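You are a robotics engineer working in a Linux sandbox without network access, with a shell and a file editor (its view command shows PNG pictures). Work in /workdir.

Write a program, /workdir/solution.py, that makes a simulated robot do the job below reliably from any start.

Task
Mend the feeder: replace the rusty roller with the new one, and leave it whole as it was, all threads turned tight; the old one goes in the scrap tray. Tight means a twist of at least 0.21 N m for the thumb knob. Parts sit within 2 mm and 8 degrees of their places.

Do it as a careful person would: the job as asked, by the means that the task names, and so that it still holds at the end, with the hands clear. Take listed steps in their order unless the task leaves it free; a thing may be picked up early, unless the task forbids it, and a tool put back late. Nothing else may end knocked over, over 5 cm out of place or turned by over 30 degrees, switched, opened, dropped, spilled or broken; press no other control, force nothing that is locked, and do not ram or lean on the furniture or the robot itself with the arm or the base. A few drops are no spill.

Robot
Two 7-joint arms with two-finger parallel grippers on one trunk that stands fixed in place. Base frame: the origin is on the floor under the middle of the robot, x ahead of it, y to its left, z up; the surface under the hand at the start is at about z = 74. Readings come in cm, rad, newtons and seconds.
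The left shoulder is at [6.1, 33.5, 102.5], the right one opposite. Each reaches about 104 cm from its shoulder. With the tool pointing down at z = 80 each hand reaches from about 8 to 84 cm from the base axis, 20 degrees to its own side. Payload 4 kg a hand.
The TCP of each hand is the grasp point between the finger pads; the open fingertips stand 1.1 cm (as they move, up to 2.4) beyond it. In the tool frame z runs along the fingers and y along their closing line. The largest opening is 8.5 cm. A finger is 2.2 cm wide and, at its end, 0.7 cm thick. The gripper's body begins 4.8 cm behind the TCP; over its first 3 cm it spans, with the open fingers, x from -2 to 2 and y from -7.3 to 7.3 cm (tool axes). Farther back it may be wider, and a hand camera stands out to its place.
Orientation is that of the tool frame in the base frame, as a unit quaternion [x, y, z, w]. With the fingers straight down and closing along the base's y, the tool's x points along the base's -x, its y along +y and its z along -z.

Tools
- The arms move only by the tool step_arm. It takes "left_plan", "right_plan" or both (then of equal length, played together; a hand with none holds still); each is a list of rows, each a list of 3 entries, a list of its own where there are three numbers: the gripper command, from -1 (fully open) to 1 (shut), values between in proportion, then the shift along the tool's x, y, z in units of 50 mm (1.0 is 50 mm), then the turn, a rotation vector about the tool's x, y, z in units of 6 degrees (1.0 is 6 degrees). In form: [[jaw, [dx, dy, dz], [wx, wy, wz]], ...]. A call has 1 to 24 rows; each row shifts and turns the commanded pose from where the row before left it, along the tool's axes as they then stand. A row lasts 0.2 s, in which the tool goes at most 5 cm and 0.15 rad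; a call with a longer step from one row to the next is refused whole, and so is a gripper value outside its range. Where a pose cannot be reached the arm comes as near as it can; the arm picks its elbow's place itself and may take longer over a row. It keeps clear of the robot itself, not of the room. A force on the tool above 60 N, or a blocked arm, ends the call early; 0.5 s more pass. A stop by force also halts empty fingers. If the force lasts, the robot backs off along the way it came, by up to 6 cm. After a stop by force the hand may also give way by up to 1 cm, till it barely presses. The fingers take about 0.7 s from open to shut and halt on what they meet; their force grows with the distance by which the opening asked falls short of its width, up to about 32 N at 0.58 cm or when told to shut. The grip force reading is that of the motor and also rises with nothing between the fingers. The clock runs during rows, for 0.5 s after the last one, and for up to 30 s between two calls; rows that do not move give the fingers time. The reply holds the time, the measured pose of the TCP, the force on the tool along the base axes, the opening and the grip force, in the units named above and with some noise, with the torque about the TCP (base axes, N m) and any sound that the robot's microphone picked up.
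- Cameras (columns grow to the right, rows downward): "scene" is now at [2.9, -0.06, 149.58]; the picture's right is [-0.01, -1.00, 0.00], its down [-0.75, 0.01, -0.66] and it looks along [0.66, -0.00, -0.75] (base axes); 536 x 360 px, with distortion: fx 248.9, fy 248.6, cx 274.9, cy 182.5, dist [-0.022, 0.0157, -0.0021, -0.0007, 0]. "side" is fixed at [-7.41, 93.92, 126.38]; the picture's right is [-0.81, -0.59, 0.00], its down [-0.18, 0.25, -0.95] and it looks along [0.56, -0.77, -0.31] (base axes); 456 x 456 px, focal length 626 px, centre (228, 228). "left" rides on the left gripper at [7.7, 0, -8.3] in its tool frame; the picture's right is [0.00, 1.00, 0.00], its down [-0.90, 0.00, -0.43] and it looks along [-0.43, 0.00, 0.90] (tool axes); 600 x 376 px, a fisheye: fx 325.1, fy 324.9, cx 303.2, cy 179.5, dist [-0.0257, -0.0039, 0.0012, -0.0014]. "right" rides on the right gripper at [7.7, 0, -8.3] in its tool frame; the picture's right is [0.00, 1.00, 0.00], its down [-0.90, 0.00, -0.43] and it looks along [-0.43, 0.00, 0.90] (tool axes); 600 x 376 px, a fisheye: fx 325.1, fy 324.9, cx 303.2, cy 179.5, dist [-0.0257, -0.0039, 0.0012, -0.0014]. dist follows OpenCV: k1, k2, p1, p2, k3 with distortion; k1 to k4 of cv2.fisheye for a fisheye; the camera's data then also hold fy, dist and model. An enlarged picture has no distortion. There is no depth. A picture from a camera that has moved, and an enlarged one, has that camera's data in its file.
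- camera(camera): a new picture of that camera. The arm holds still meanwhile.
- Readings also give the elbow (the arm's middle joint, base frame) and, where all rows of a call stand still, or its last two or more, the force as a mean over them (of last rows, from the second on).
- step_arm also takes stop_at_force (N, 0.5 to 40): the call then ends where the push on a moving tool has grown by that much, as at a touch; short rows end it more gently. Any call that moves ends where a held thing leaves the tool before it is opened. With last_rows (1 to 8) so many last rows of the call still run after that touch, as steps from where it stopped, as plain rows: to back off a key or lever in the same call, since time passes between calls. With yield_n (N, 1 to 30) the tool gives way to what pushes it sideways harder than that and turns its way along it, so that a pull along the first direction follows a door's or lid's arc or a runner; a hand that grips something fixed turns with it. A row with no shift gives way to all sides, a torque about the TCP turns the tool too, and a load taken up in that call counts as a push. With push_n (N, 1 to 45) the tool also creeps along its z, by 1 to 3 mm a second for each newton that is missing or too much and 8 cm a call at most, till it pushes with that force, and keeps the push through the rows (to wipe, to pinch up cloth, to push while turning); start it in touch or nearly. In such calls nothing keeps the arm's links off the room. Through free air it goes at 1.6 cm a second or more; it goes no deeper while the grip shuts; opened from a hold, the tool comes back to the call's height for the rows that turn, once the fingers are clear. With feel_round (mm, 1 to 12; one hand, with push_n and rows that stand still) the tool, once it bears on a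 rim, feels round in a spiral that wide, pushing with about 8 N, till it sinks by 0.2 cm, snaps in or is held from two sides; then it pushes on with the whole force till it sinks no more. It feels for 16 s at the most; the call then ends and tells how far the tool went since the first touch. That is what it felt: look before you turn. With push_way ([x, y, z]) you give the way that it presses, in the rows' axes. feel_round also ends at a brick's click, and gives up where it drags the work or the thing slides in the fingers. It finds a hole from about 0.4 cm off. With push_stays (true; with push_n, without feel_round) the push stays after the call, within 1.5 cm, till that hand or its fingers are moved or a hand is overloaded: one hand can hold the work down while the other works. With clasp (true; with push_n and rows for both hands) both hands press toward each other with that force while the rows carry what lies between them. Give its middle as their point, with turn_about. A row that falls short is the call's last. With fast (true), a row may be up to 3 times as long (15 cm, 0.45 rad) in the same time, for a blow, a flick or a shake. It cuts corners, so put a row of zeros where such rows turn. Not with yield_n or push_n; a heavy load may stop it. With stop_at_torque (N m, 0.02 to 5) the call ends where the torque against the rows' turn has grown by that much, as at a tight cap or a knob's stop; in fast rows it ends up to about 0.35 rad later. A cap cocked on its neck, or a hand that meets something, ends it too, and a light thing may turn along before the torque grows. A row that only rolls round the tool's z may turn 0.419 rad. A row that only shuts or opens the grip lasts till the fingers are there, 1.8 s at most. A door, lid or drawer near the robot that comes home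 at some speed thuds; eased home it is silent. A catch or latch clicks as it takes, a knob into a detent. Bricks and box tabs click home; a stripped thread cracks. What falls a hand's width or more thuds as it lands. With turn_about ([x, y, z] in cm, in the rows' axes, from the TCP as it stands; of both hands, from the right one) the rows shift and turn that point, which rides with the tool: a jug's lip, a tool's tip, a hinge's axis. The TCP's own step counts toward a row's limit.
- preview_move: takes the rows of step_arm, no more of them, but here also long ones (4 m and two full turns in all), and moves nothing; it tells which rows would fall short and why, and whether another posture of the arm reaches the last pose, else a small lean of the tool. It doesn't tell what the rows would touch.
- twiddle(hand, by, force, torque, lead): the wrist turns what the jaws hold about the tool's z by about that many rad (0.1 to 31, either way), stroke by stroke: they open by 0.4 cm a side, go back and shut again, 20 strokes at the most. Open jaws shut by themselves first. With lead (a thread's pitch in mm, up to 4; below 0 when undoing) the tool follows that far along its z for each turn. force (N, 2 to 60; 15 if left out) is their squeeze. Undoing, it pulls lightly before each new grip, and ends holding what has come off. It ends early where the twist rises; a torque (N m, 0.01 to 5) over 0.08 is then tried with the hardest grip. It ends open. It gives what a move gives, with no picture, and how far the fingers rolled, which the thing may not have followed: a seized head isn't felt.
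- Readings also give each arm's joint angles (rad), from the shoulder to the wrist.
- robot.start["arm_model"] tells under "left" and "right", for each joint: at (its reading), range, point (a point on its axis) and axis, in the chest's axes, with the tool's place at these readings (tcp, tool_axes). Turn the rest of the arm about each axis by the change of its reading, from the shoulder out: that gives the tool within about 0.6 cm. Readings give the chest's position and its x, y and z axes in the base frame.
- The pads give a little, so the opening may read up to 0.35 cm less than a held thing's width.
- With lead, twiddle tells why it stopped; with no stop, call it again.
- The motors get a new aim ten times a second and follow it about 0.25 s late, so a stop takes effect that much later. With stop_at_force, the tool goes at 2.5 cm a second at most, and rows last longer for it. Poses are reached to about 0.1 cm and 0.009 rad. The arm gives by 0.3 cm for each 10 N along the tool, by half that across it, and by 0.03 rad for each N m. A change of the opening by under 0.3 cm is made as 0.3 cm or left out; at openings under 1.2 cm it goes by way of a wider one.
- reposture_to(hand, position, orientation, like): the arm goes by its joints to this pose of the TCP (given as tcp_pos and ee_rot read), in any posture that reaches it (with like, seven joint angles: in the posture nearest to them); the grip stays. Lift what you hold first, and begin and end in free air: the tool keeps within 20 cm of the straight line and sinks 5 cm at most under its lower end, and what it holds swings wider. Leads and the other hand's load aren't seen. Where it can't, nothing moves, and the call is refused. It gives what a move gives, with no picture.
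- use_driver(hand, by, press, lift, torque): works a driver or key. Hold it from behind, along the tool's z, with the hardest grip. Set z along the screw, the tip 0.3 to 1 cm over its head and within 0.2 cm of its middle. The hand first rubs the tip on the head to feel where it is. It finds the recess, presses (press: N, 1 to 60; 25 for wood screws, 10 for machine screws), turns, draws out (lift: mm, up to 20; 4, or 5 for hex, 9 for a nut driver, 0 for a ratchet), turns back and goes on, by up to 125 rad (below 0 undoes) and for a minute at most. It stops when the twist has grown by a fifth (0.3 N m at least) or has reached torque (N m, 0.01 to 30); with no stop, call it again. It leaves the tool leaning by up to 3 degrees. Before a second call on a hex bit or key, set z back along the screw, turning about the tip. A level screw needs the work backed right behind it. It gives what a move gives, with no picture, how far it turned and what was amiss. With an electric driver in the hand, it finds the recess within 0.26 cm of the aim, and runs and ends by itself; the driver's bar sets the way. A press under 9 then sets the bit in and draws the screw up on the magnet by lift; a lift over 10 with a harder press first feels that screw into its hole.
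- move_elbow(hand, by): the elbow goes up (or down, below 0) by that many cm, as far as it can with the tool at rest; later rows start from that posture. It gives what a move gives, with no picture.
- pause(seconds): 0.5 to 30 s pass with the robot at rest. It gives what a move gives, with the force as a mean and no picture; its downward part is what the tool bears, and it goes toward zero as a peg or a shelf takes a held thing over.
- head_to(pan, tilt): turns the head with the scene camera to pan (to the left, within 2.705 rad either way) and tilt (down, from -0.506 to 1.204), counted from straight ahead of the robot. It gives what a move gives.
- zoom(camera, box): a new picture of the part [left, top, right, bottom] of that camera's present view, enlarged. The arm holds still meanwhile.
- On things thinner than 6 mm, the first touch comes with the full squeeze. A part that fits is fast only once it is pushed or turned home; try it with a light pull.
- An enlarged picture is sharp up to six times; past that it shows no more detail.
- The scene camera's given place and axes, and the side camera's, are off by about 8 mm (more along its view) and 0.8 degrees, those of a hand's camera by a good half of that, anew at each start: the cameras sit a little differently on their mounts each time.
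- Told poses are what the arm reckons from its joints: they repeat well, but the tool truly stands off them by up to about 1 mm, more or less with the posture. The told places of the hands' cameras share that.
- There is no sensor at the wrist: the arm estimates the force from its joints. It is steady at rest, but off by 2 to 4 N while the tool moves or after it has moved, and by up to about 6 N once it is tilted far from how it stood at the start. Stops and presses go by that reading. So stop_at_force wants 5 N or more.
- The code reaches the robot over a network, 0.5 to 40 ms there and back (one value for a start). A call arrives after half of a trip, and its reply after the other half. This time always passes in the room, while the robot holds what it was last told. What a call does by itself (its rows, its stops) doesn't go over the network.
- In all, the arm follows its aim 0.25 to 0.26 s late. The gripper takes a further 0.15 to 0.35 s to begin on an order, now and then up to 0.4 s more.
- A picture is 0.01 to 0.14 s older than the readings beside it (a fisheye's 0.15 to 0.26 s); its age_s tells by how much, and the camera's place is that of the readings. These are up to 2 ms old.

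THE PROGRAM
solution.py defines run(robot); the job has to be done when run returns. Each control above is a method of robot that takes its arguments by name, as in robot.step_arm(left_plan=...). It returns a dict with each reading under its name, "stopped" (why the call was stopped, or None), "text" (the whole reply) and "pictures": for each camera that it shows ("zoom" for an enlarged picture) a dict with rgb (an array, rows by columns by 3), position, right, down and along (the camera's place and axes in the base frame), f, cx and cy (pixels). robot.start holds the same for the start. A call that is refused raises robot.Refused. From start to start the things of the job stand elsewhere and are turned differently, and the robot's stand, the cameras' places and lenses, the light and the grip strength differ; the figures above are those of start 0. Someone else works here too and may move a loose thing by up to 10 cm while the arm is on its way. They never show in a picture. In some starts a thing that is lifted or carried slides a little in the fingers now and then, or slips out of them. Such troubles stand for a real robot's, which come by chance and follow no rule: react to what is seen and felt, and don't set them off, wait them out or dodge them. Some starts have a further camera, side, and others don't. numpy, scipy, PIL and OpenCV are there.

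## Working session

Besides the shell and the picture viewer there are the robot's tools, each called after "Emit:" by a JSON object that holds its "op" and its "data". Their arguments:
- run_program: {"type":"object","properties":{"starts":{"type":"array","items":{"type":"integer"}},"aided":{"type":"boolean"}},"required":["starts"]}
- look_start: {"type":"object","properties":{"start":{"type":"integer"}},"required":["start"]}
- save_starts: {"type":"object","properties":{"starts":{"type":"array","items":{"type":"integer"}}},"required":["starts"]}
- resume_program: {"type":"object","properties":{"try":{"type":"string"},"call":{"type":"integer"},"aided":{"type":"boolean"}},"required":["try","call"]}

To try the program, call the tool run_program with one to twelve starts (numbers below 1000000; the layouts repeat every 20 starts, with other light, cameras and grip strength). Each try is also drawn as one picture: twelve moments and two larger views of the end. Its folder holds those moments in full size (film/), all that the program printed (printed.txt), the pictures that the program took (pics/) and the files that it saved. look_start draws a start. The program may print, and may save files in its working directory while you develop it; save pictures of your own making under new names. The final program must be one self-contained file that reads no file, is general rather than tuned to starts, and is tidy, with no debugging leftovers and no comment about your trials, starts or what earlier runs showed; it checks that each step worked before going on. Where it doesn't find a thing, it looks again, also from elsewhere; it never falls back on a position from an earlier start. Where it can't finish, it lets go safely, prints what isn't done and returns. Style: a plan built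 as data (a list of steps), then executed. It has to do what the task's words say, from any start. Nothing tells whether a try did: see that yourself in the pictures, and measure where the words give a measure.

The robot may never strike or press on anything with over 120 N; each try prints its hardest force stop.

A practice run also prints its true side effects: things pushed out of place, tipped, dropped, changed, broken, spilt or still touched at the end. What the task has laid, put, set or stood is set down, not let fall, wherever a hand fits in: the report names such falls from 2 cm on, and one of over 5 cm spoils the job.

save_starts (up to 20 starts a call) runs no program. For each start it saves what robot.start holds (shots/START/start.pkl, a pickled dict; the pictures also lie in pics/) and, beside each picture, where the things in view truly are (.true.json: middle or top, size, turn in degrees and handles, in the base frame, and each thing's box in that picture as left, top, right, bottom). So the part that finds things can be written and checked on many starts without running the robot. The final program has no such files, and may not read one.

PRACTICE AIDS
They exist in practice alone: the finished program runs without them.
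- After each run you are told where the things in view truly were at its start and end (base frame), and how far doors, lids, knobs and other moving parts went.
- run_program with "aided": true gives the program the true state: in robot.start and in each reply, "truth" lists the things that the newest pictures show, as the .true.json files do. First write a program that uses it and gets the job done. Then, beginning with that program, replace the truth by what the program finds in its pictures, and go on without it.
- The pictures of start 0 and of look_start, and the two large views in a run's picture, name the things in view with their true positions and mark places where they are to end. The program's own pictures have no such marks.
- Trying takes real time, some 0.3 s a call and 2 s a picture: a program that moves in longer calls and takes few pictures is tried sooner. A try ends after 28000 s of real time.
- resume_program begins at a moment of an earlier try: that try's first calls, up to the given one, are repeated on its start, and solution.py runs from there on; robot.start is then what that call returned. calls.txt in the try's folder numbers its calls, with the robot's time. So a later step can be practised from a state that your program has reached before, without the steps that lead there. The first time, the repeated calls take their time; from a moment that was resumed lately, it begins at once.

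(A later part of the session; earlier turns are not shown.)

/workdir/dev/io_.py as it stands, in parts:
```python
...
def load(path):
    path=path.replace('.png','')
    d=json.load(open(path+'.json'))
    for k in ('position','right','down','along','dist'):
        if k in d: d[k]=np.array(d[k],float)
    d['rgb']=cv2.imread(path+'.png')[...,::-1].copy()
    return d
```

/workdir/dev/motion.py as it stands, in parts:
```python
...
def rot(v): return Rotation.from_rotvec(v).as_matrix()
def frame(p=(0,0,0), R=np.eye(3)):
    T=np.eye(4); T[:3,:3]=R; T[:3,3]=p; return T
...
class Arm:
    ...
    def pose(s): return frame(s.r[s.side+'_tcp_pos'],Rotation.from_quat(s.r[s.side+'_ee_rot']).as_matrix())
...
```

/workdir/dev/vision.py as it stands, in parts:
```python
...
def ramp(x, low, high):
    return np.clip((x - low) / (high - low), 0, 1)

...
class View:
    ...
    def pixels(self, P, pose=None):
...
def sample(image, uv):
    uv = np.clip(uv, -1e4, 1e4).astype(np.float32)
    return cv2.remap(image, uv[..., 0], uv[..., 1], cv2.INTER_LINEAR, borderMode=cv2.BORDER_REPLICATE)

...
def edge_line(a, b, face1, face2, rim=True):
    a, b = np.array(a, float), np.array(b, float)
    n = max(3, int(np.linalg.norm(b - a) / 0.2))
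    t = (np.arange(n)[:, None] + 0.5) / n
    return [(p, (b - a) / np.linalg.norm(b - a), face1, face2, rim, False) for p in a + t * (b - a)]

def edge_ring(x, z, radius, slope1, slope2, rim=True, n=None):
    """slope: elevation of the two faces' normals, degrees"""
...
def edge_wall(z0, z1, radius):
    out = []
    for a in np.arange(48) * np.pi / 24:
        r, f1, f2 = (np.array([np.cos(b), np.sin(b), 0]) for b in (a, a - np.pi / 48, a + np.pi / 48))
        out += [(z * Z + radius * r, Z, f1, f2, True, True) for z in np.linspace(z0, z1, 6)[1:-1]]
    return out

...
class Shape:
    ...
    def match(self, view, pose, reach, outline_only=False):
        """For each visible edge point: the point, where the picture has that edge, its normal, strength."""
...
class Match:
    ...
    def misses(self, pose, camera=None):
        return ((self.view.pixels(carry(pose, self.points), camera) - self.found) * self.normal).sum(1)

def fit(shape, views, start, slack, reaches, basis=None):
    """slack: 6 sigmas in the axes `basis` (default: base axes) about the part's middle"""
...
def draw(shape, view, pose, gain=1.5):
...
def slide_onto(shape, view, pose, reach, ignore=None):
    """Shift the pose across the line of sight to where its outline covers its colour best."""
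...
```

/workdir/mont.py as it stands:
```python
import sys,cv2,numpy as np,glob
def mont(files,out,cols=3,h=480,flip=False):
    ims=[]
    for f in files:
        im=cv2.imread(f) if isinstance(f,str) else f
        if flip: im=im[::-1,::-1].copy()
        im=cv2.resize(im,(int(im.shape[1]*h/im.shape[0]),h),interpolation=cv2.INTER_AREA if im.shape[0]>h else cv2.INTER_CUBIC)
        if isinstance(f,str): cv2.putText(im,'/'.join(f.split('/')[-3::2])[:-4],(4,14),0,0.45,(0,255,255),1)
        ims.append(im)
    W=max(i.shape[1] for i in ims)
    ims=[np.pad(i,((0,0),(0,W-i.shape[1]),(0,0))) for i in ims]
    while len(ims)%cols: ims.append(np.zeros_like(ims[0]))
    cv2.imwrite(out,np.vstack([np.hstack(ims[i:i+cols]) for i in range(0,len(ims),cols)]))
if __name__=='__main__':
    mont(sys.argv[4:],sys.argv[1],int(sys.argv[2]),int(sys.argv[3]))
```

View /workdir/v/a.png

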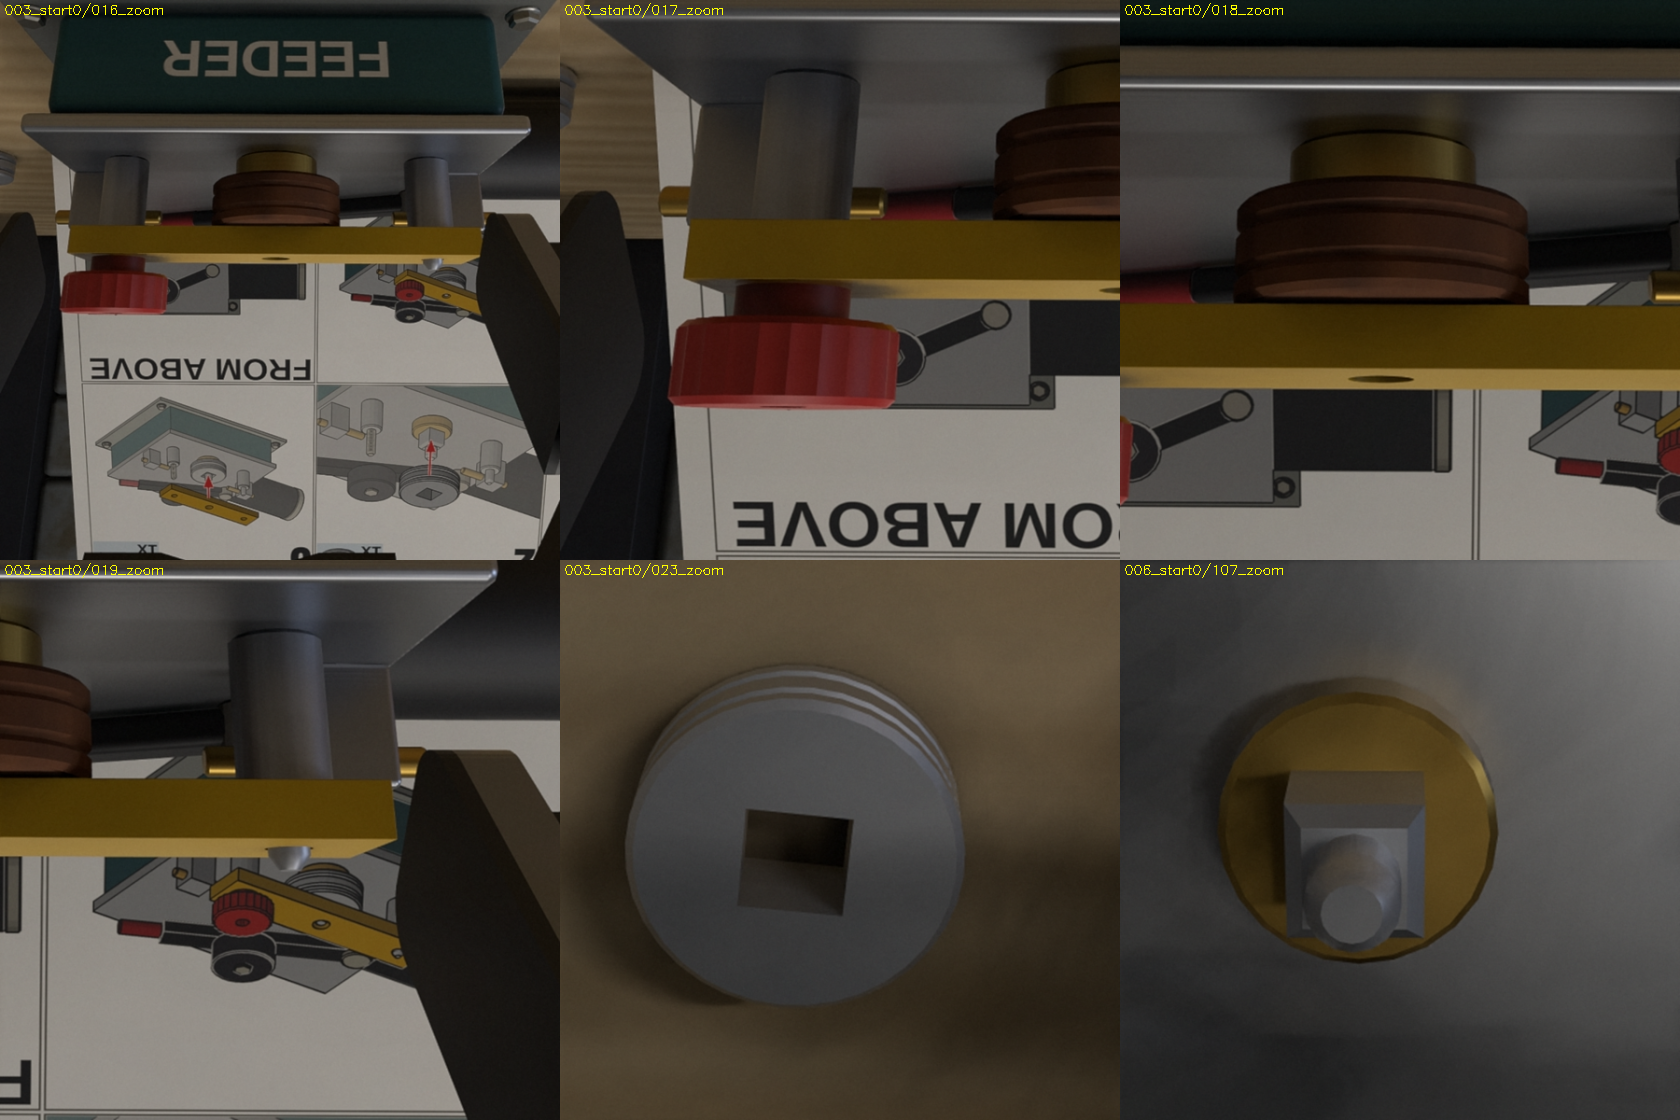

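```bash
cd /workdir && python3 mont.py v/a.png 3 560 runs/003_start0/pics/00[2-6]*.png runs/003_start0/pics/009*.png;  python3 mont.py v/b.png 4 420 runs/004_start0/pics/05[16]*.png runs/005_start0/pics/0{65,71}*.png runs/006_start0/pics/0{84,86,93,97}*.png runs/006_start0/pics/1{00,02,04,10,13,16}*.png 2>&1 | tail -1; ls runs/006_start0/pics/*.png | xargs -n1 basename | tr '\n' ' '
```

```text
AttributeError: 'NoneType' object has no attribute 'shape'
076_zoom.png 079_zoom.png 082_zoom.png 084_zoom.png 086_zoom.png 087_right.png 093_zoom.png 097_zoom.png 098_zoom.png 101_zoom.png 103_zoom.png 105_zoom.png 107_zoom.png 108_zoom.png 110_zoom.png 111_zoom.png 114_zoom.png 115_zoom.png 116_zoom.png 117_zoom.png 
```

View /workdir/v/a.png

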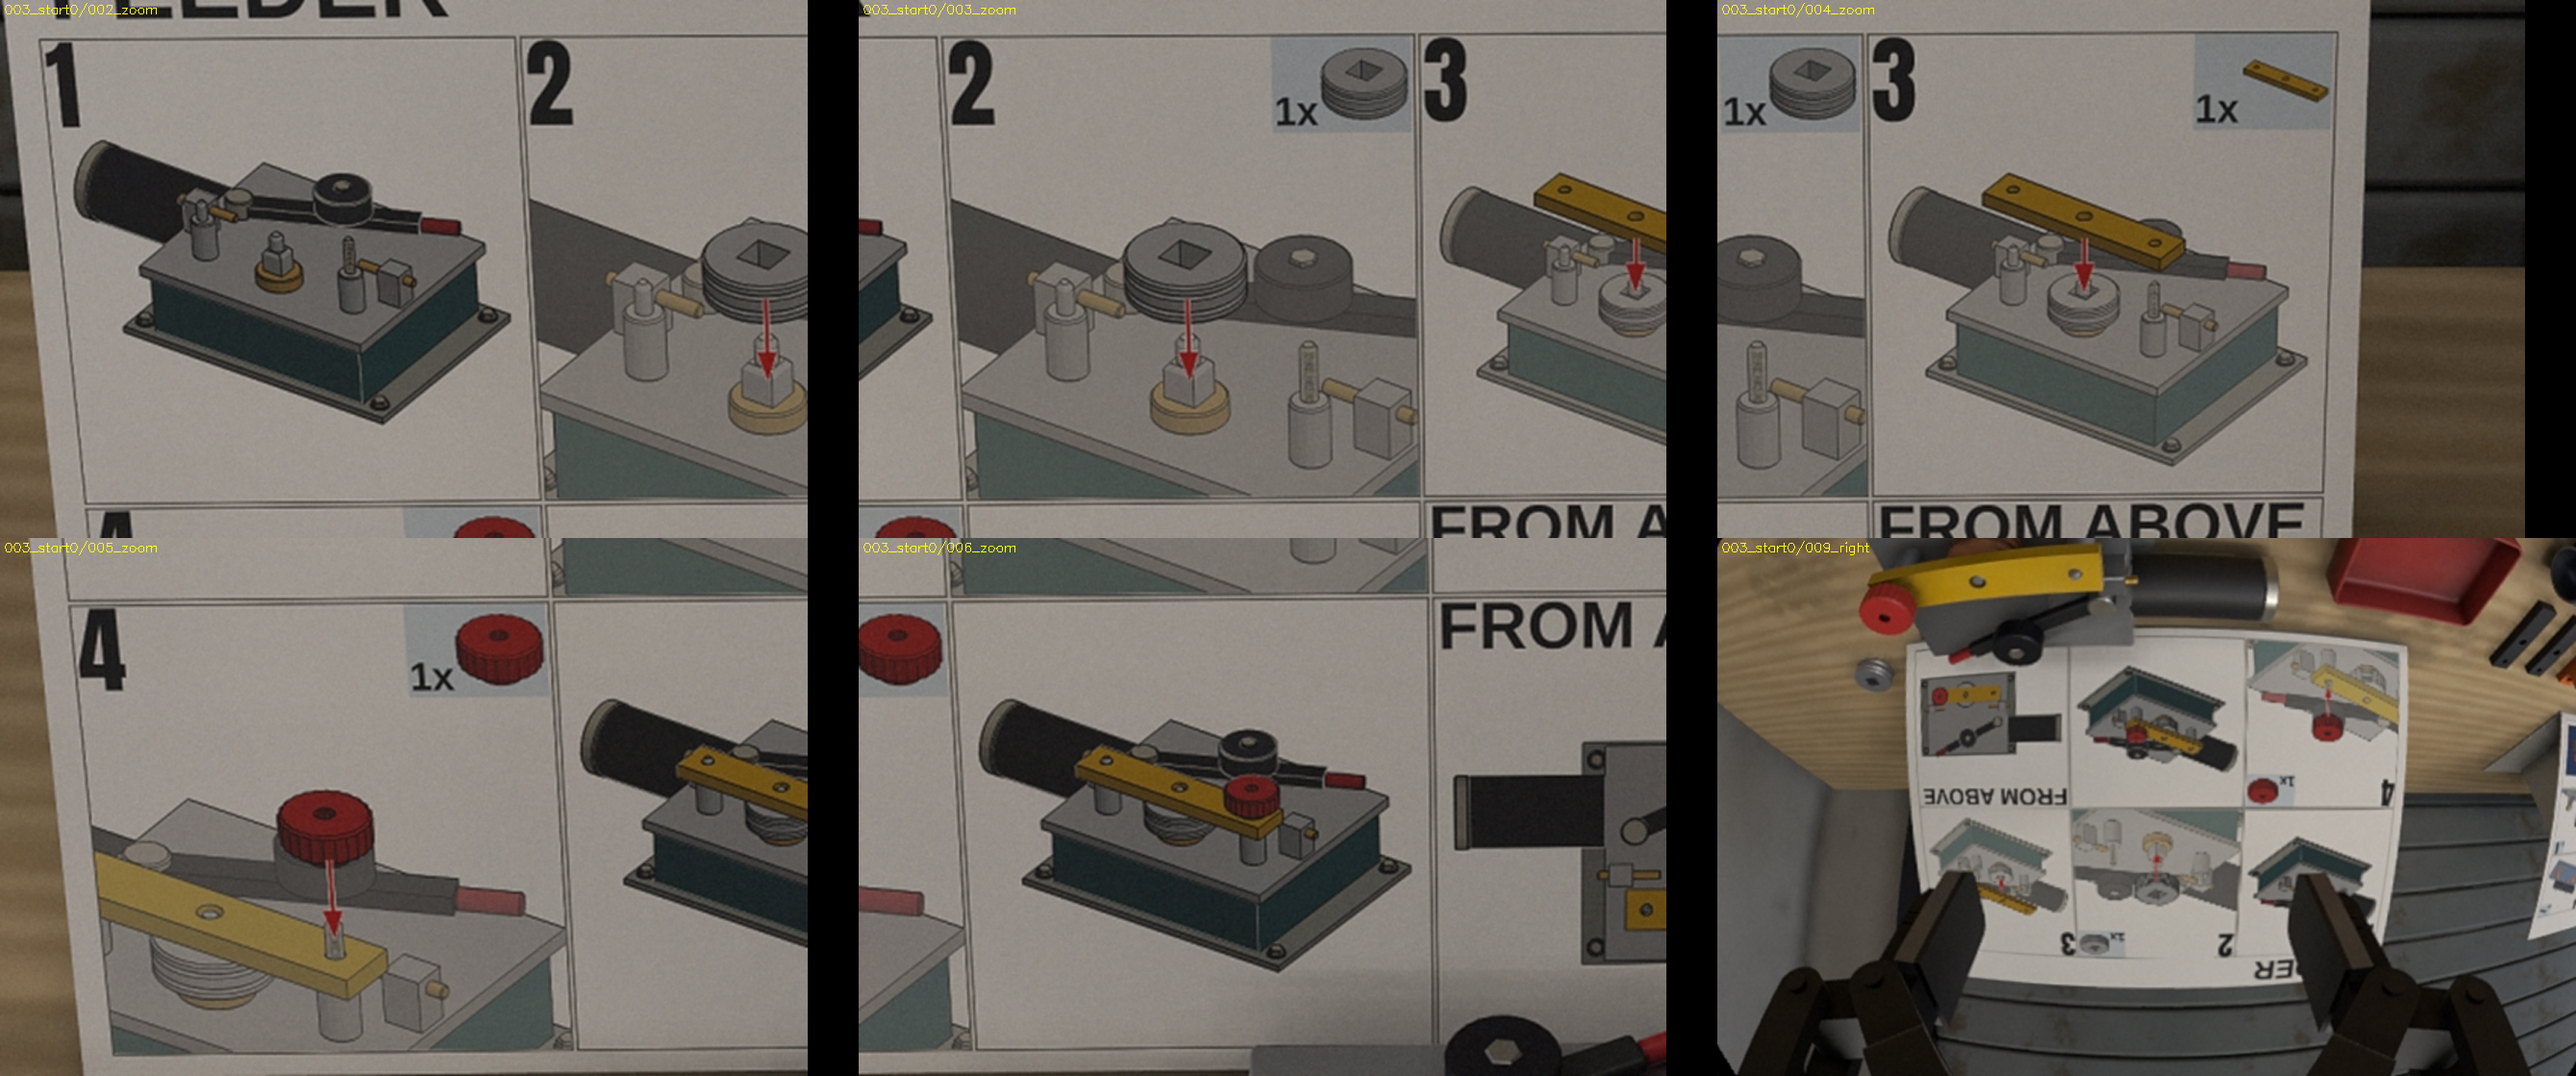

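```bash
cd /workdir && python3 mont.py v/b.png 4 420 runs/004_start0/pics/05[16]*.png runs/005_start0/pics/0{65,71}*.png runs/006_start0/pics/0{84,86,93,97}*.png runs/006_start0/pics/1{01,03,05,10}*.png 2>&1 | tail -1
```

```text
(no output)
```

View /workdir/v/b.png

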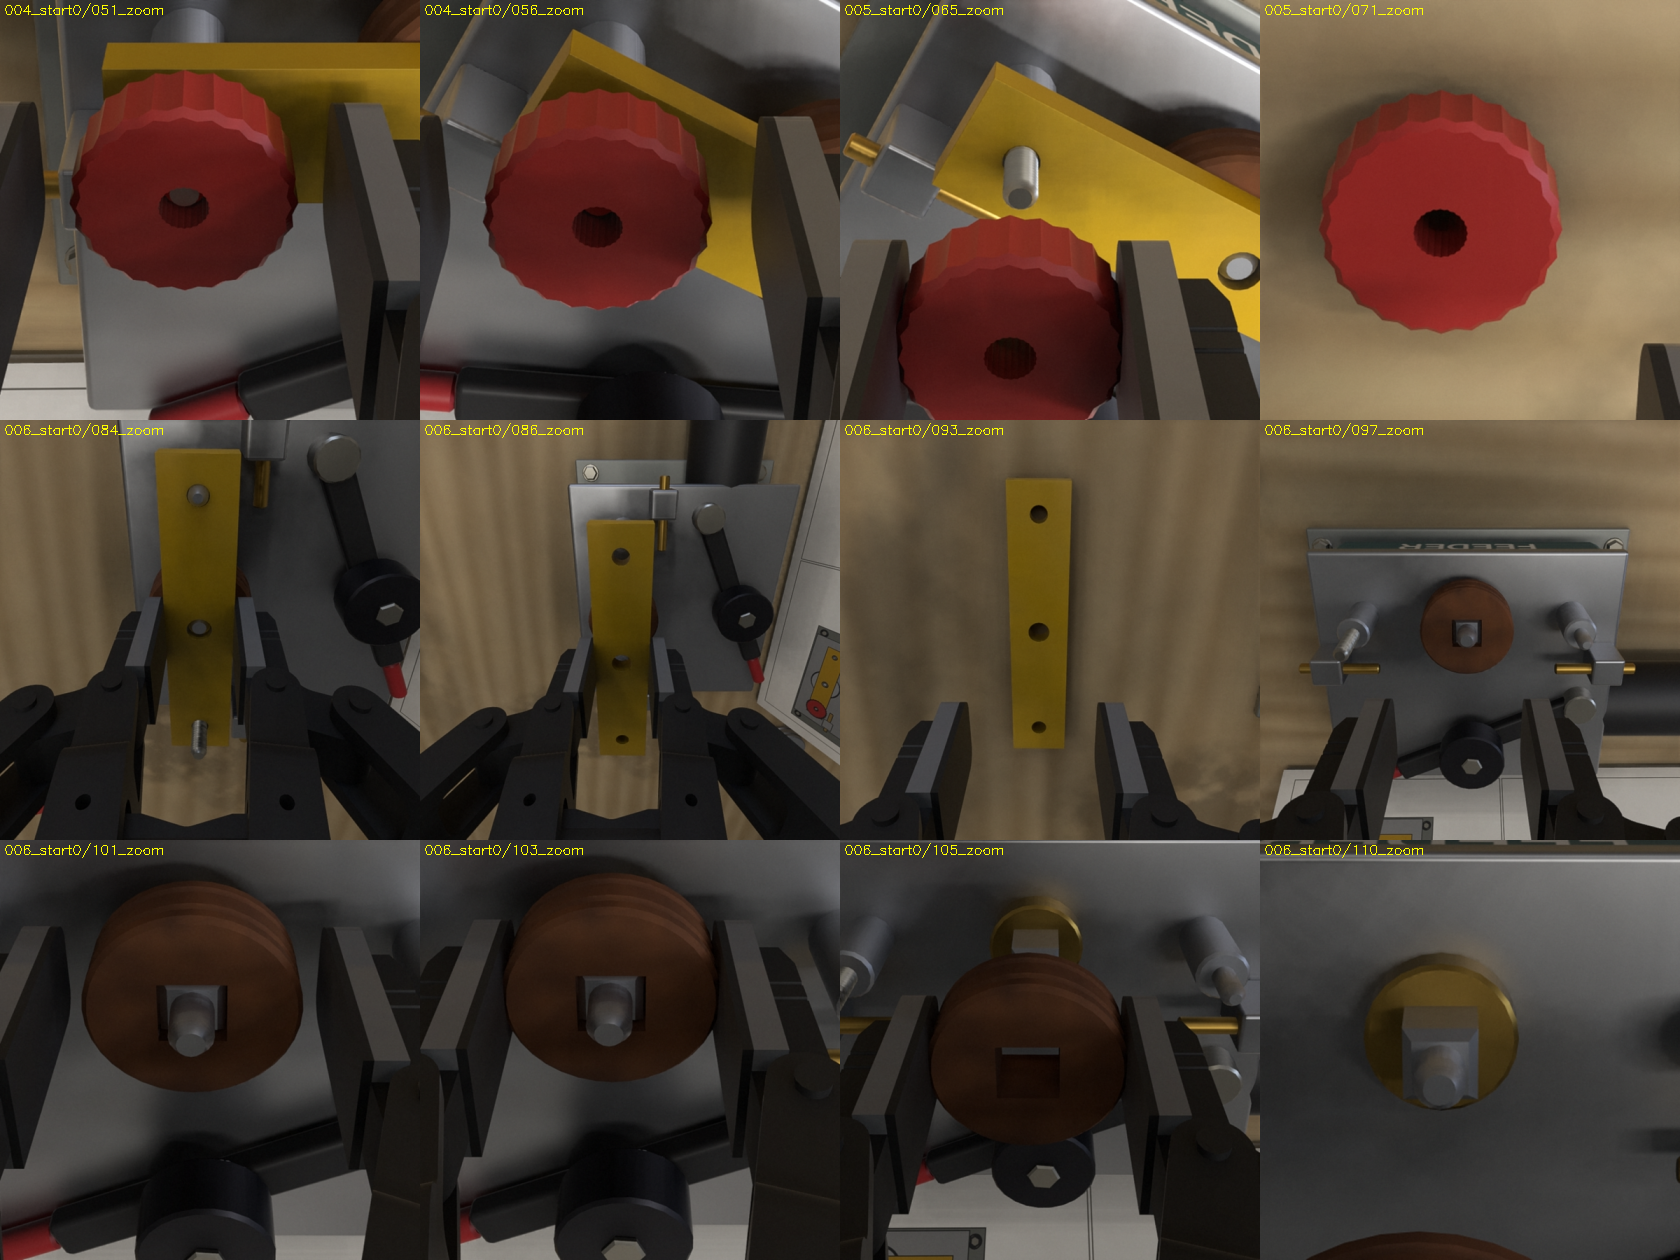

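```bash
cd /workdir && cat > dev/t3.py <<'E'
import sys,pickle; sys.path.insert(0,'/workdir')
from vision import *; from io_ import load; from mont import mont
m=np.load('dev/m0.npy')
def ortho(v,z,x0,x1,y0,y1,res=0.03,gain=2):
    xs=np.arange(x1,x0,-res); ys=np.arange(y1,y0,-res)
    P=np.stack(np.broadcast_arrays(xs[:,None],ys[None,:],z),-1)
    im=np.clip(sample(v.rgb,v.pixels(P))*gain,0,255).astype(np.uint8)[...,::-1].copy()
    for x in range(int(x0-61.3),int(x1-61.3)+1):
        r=int((x1-61.3-x)/res); cv2.line(im,(0,r),(im.shape[1],r),(0,255,0) if x%5==0 else (70,120,70),1); cv2.putText(im,str(x),(2,r-2),0,0.4,(0,255,255))
    for y in range(int(y0+1),int(y1+1)+1):
        c=int((y1+1-y)/res); cv2.line(im,(c,0),(c,im.shape[0]),(0,255,0) if y%5==0 else (70,120,70),1); cv2.putText(im,str(-y),(c+2,12),0,0.4,(0,255,255))
    cv2.putText(im,'z=%.1f'%z,(40,40),0,0.7,(0,0,255),2)
    return im
v=View(load('runs/006_start0/pics/097_zoom'),m)
c,out=pickle.load(open('runs/009_start0/cal.pkl','rb'))
V=[View(list(p.values())[0],m) for t,p,r in out if t in('cal','big','wide')]
mont([ortho(v,78.6,55,73,-12,10),ortho(v,80.8,55,73,-12,10),ortho(V[5],80.8,55,73,-12,10),ortho(V[0],77,45,80,-22,28,0.06)],'v/a.png',2,640)
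E
python3 dev/t3.py
```

```text
(no output)
```

View /workdir/v/a.png

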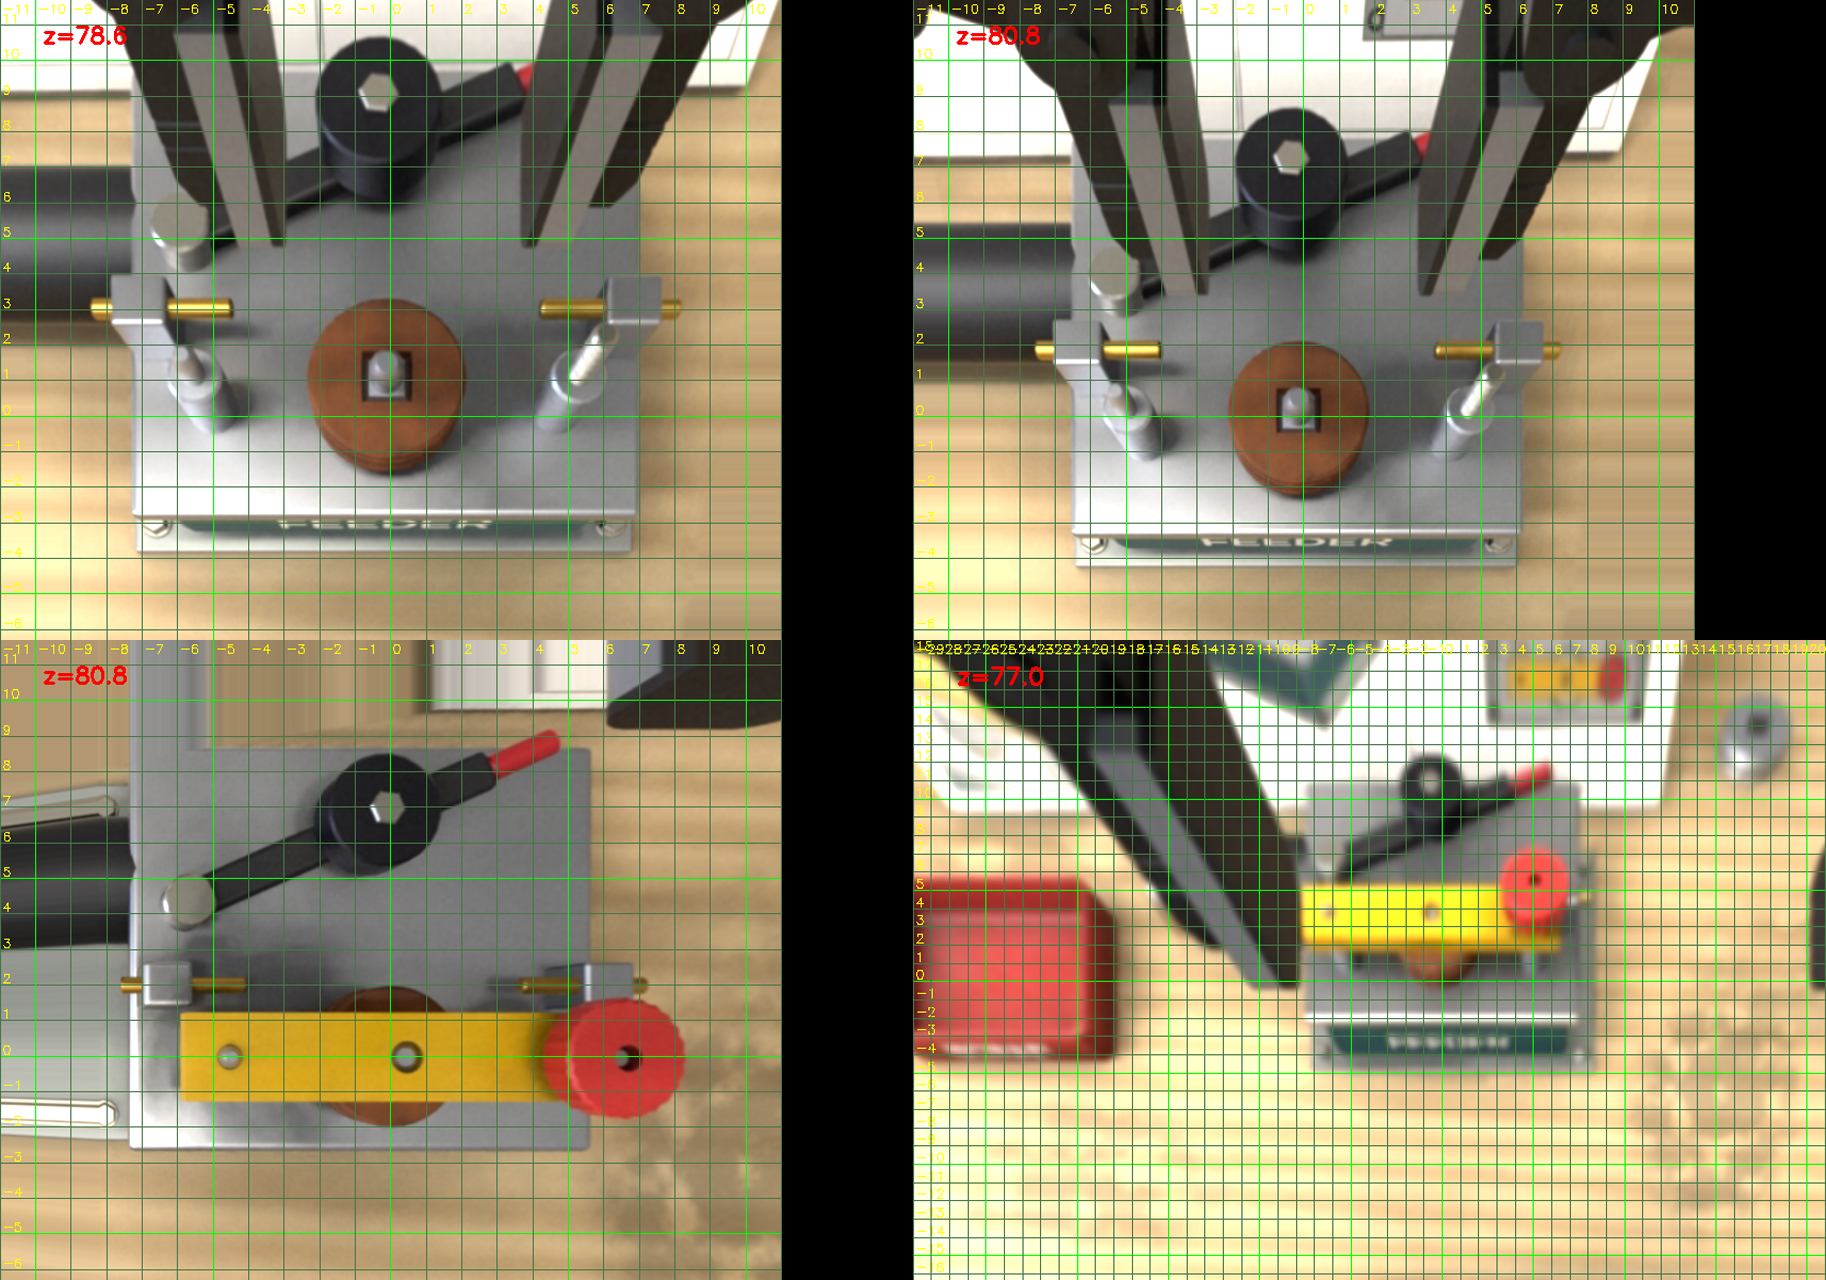

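```bash
cd /workdir && cat > dev/t4.py <<'E'
import sys,pickle; sys.path.insert(0,'/workdir')
from vision import *; from io_ import load; from mont import mont
np.set_printoptions(precision=3,suppress=True,linewidth=160)
m=np.load('dev/m0.npy')
def square(h,z):
    out=[]; s=np.sign(z)
    for u,v in ((X,Y),(Y,X),(-X,Y),(-Y,X)):
        out+=edge_line(h*u-h*v*0.9+z*Z,h*u+h*v*0.9+z*Z,s*Z,s*Z,False)*2
    return out
def roller(tint,rt=1.92,zc=0.62,h=0.64):
    g={'top':edge_ring(0,0.7,rt,90,45),'cham':edge_ring(0,zc,2,45,0),'low':edge_ring(0,-zc,2,-45,0),'bot':edge_ring(0,-.7,rt,-90,-45),'wall':edge_wall(-zc,zc,2),'sq':square(h,0.7)}
    return g
def knob(r=1.47,rt=1.37):
    return {'top':edge_ring(0,0.8,rt,90,45),'cham':edge_ring(0,0.7,r,45,0),'low':edge_ring(0,-0.2,r,-45,0),'bot':edge_ring(0,-.3,rt,-90,-45),'wall':edge_wall(-.2,.7,r),'bore':edge_ring(0,0.8,0.325,90,90,False,24)}
ims=[]
def test(f,tint,g,p,yaw,ign=None):
    v=View(load(f) if isinstance(f,str) else f,m); S=Shape(tint,sum(g.values(),[]))
    T0=frame(p,rot([0,0,np.radians(yaw)]))
    T,b=slide_onto(S,v,T0,1.0,ign)
    T,q=fit(S,[v],T,[.5,.5,.5,.03,.03,.1],[0.3,0.15,0.08,0.05,0.04,0.04])
    res={}
    for k,e in g.items():
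        mm=Shape(tint,e).match(v,T,0.04)
        if mm:
            d=mm.misses(T); w=mm.weight>0.5
            if w.sum()>3: res[k]='%.3f±%.3f(%d/%d)'%(-np.median(d[w]),np.std(d[w]),w.sum(),len(w))
    print(f if isinstance(f,str) else '', 'b %.2f q %.2f'%(b,q),T[:3,3]-p,np.degrees(Rotation.from_matrix(T0[:3,:3].T@T[:3,:3]).as_rotvec()).round(1),res)
    im=draw(S,v,T,2); u=v.pixels(T[:3,3]).astype(int); r=int(2.6*v.focal[0]/np.linalg.norm(T[:3,3]-v.pose[:3,3]))
    ims.append(cv2.getRectSubPix(im,(2*r,2*r),tuple(map(float,u))))
test('runs/003_start0/pics/023_zoom','grey',roller('grey'),[77.4,-18.7,74.7],84)
for n in ('097','098','101','103'): test(f'runs/006_start0/pics/{n}_zoom','rust',roller('rust'),[61.3,-1,80.1],-90)
test('runs/004_start0/pics/051_zoom','red',knob(),[61.3,-5.8,82.5],-90)
test('runs/005_start0/pics/071_zoom','red',knob(),[48,-21.9,74.8],-90)
c,out=pickle.load(open('runs/009_start0/cal.pkl','rb'))
for t,p,r in out:
    if t=='cal': test(list(p.values())[0],'red',knob(),[61.3,-5.8,82.5],-90)
mont(ims[:12],'v/a.png',4,450)
E
python3 dev/t4.py
```

```text
runs/003_start0/pics/023_zoom b 0.62 q 0.79 [ 0.075 -0.163 -0.063] [ 0.4 -0.3  0.1] {'top': '-0.005±0.006(45/61)', 'cham': '0.009±0.019(58/58)', 'low': '-0.002±0.012(27/27)', 'wall': '0.011±0.003(8/8)', 'sq': '-0.002±0.011(40/40)'}
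runs/006_start0/pics/097_zoom b 0.65 q 0.74 [ 0.178  0.153 -0.016] [-0.4 -0.3 -0.2] {'top': '-0.003±0.027(50/61)', 'cham': '0.002±0.010(55/57)', 'low': '0.001±0.018(27/27)', 'wall': '0.005±0.002(8/8)', 'sq': '-0.007±0.013(38/40)'}
runs/006_start0/pics/098_zoom b 0.72 q 0.79 [ 0.104  0.104 -0.043] [ 0.1 -0.3 -0.1] {'top': '-0.009±0.023(43/61)', 'cham': '0.003±0.006(57/57)', 'low': '-0.001±0.003(27/27)', 'wall': '0.009±0.003(8/8)', 'sq': '-0.004±0.015(40/40)'}
runs/006_start0/pics/101_zoom b 0.72 q 0.81 [ 0.125 -0.016  0.118] [-0.4  0.1 -0.5] {'top': '0.001±0.016(43/51)', 'cham': '0.003±0.013(52/52)', 'low': '0.001±0.002(26/26)', 'wall': '0.012±0.001(8/8)', 'sq': '-0.008±0.010(34/40)'}
runs/006_start0/pics/103_zoom b 0.71 q 0.79 [ 0.056 -0.04  -0.051] [-0.5  0.2 -0.3] {'top': '-0.004±0.014(43/51)', 'cham': '0.003±0.018(52/54)', 'low': '0.004±0.003(26/26)', 'wall': '-0.002±0.017(6/8)', 'sq': '-0.007±0.008(36/40)'}
runs/004_start0/pics/051_zoom b 0.87 q 0.79 [-0.181 -0.014  0.087] [-0.1 -0.1  0. ] {'top': '0.001±0.015(27/33)', 'cham': '-0.001±0.017(39/43)', 'low': '0.003±0.014(21/21)', 'wall': '0.001±0.027(8/8)', 'bore': '0.000±0.002(24/24)'}
runs/005_start0/pics/071_zoom b 0.89 q 0.77 [-0.08  -0.099  0.217] [0.3 0.2 0.1] {'top': '0.010±0.015(36/43)', 'cham': '0.000±0.015(43/43)', 'low': '0.002±0.015(21/21)', 'wall': '0.017±0.029(8/8)', 'bore': '-0.001±0.002(24/24)'}
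 b 0.87 q 0.75 [-0.222  0.039  0.342] [-0.2 -0.1  0.3] {'top': '0.009±0.018(33/43)', 'cham': '-0.002±0.019(41/43)', 'low': '0.002±0.016(22/22)', 'wall': '0.017±0.012(8/8)', 'bore': '-0.000±0.006(24/24)'}
 b 0.88 q 0.68 [-0.112  0.037  0.294] [-0.1 -0.7  0.1] {'top': '0.012±0.020(30/43)', 'cham': '-0.006±0.021(39/43)', 'low': '0.001±0.022(20/20)', 'wall': '0.013±0.022(8/8)', 'bore': '-0.005±0.006(24/24)'}
 b 0.89 q 0.76 [0.009 0.104 0.159] [ 0.2 -0.1 -0.2] {'top': '0.011±0.026(25/35)', 'cham': '0.003±0.012(35/41)', 'low': '-0.000±0.012(22/22)', 'wall': '0.020±0.010(8/8)', 'bore': '-0.001±0.008(24/24)'}
 b 0.88 q 0.77 [-0.005  0.193  0.321] [ 0.1 -0.2 -0.1] {'top': '0.013±0.023(29/40)', 'cham': '-0.000±0.017(43/44)', 'low': '-0.001±0.011(22/22)', 'wall': '0.022±0.007(8/8)', 'bore': '-0.004±0.006(24/24)'}
 b 0.84 q 0.76 [0.16  0.028 0.362] [ 0.  -0.6 -0.2] {'top': '0.010±0.022(35/43)', 'cham': '-0.001±0.015(42/43)', 'low': '0.000±0.014(21/21)', 'wall': '0.007±0.018(8/8)', 'bore': '-0.005±0.009(24/24)'}
 b 0.89 q 0.75 [-0.093  0.108  0.264] [-0.2 -0.3 -0. ] {'top': '0.011±0.023(33/43)', 'cham': '-0.000±0.019(41/43)', 'low': '0.001±0.013(22/22)', 'wall': '0.033±0.019(8/8)', 'bore': '-0.003±0.006(24/24)'}
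```

View /workdir/v/a.png

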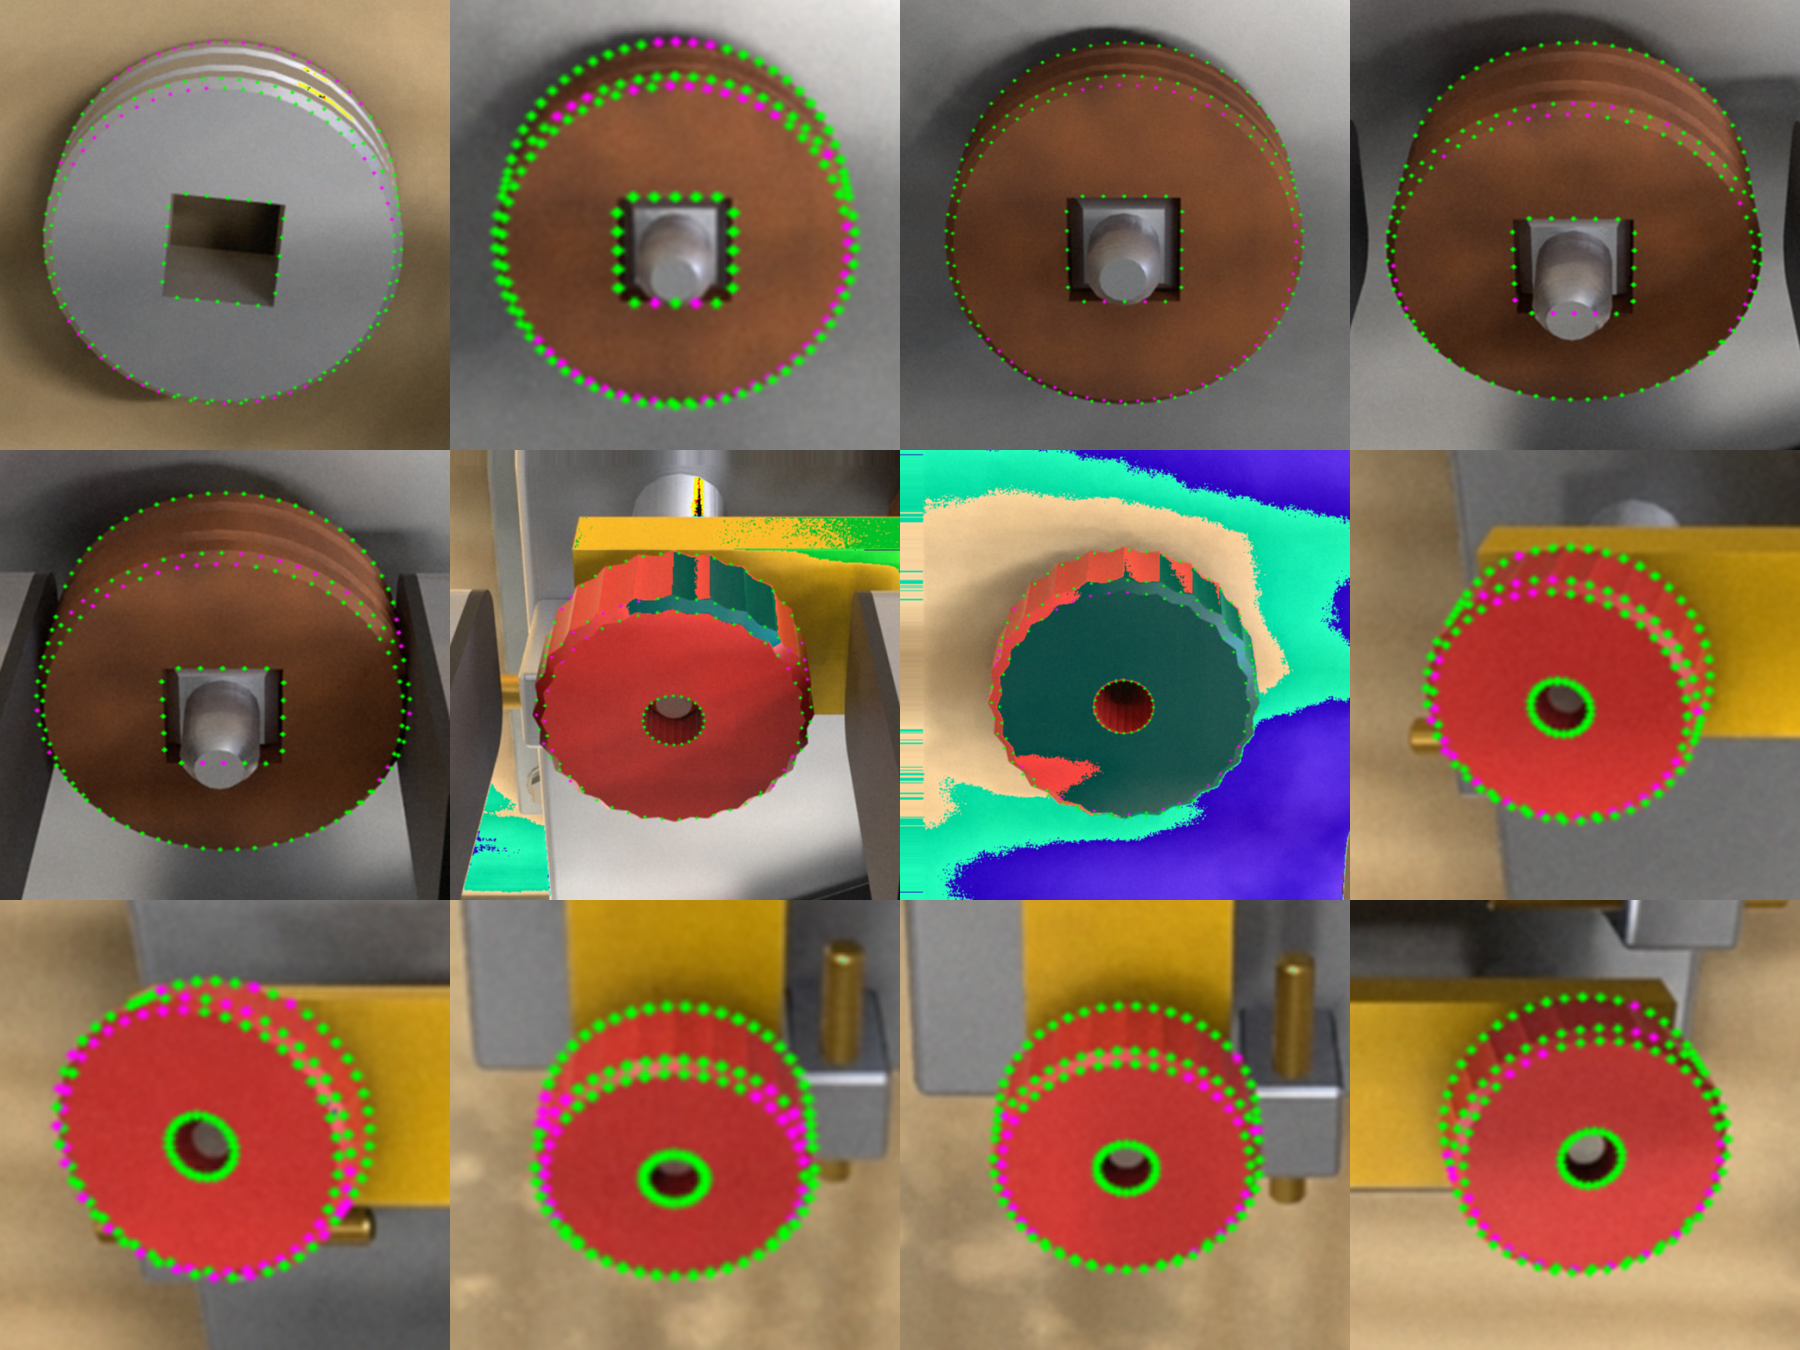

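```bash
cd /workdir && cat > dev/t5.py <<'E'
import sys,pickle; sys.path.insert(0,'/workdir')
from vision import *; from io_ import load; from mont import mont
ims=[]
for s in (0,2,4,6,9,16,18,13):
    st=pickle.load(open(f'shots/{s}/start.pkl','rb'))
    v=View(st['pictures']['scene'])
    a,b,val=v.chroma
    w=(a>0.02)&(a<0.4)&(b>0.15)&(b<0.55)
    cast=(np.median(a[w])-0.16,np.median(b[w])-0.29); lum=np.median(val[w])
    xs=np.arange(125,15,-.5); ys=np.arange(60,-60,-.5)
    P=np.stack(np.broadcast_arrays(xs[:,None],ys[None,:],74.),-1); uv=v.pixels(P)
    a=sample(a,uv)-cast[0]; b=sample(b,uv)-cast[1]; val=sample(val,uv)/lum
    rgb=sample(v.rgb,uv)[...,::-1]*120/lum
    wood=ramp(np.hypot(a-.16,b-.29),.2,.14); white=ramp(abs(a)+abs(b),.3,.2)*ramp(val,1.0,1.2)
    grey=ramp(abs(a)+abs(b),.26,.12)
    ims+= [np.clip(rgb,0,255).astype(np.uint8),(np.dstack([white,wood,grey*(1-white)])*255).astype(np.uint8)]
    print(s,np.round(cast,2),lum)
mont(ims,'v/a.png',4,400)
st=pickle.load(open(f'shots/0/start.pkl','rb'))
for j in st['arm_model']['right']['joints']: print(j)
print({k:v for k,v in st['arm_model']['right'].items() if k!='joints'})
E
python3 dev/t5.py
```

```text
0 [ 0.01 -0.01] 90.67086
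2 [-0.04 -0.04] 99.82294
4 [0.02 0.02] 96.00812
6 [-0.   -0.08] 68.050125
9 [0.03 0.03] 93.3367
16 [-0.01 -0.01] 96.39144
18 [0.03 0.04] 101.429184
13 [-0.02  0.  ] 112.811554Traceback (most recent call last):
  File "/workdir/dev/t5.py", line 20, in <module>
    for j in st['arm_model']['right']['joints']: print(j)
             ~~~~~~~~~~~~~~~~~~~~~~~~^^^^^^^^^^
KeyError: 'joints'
```

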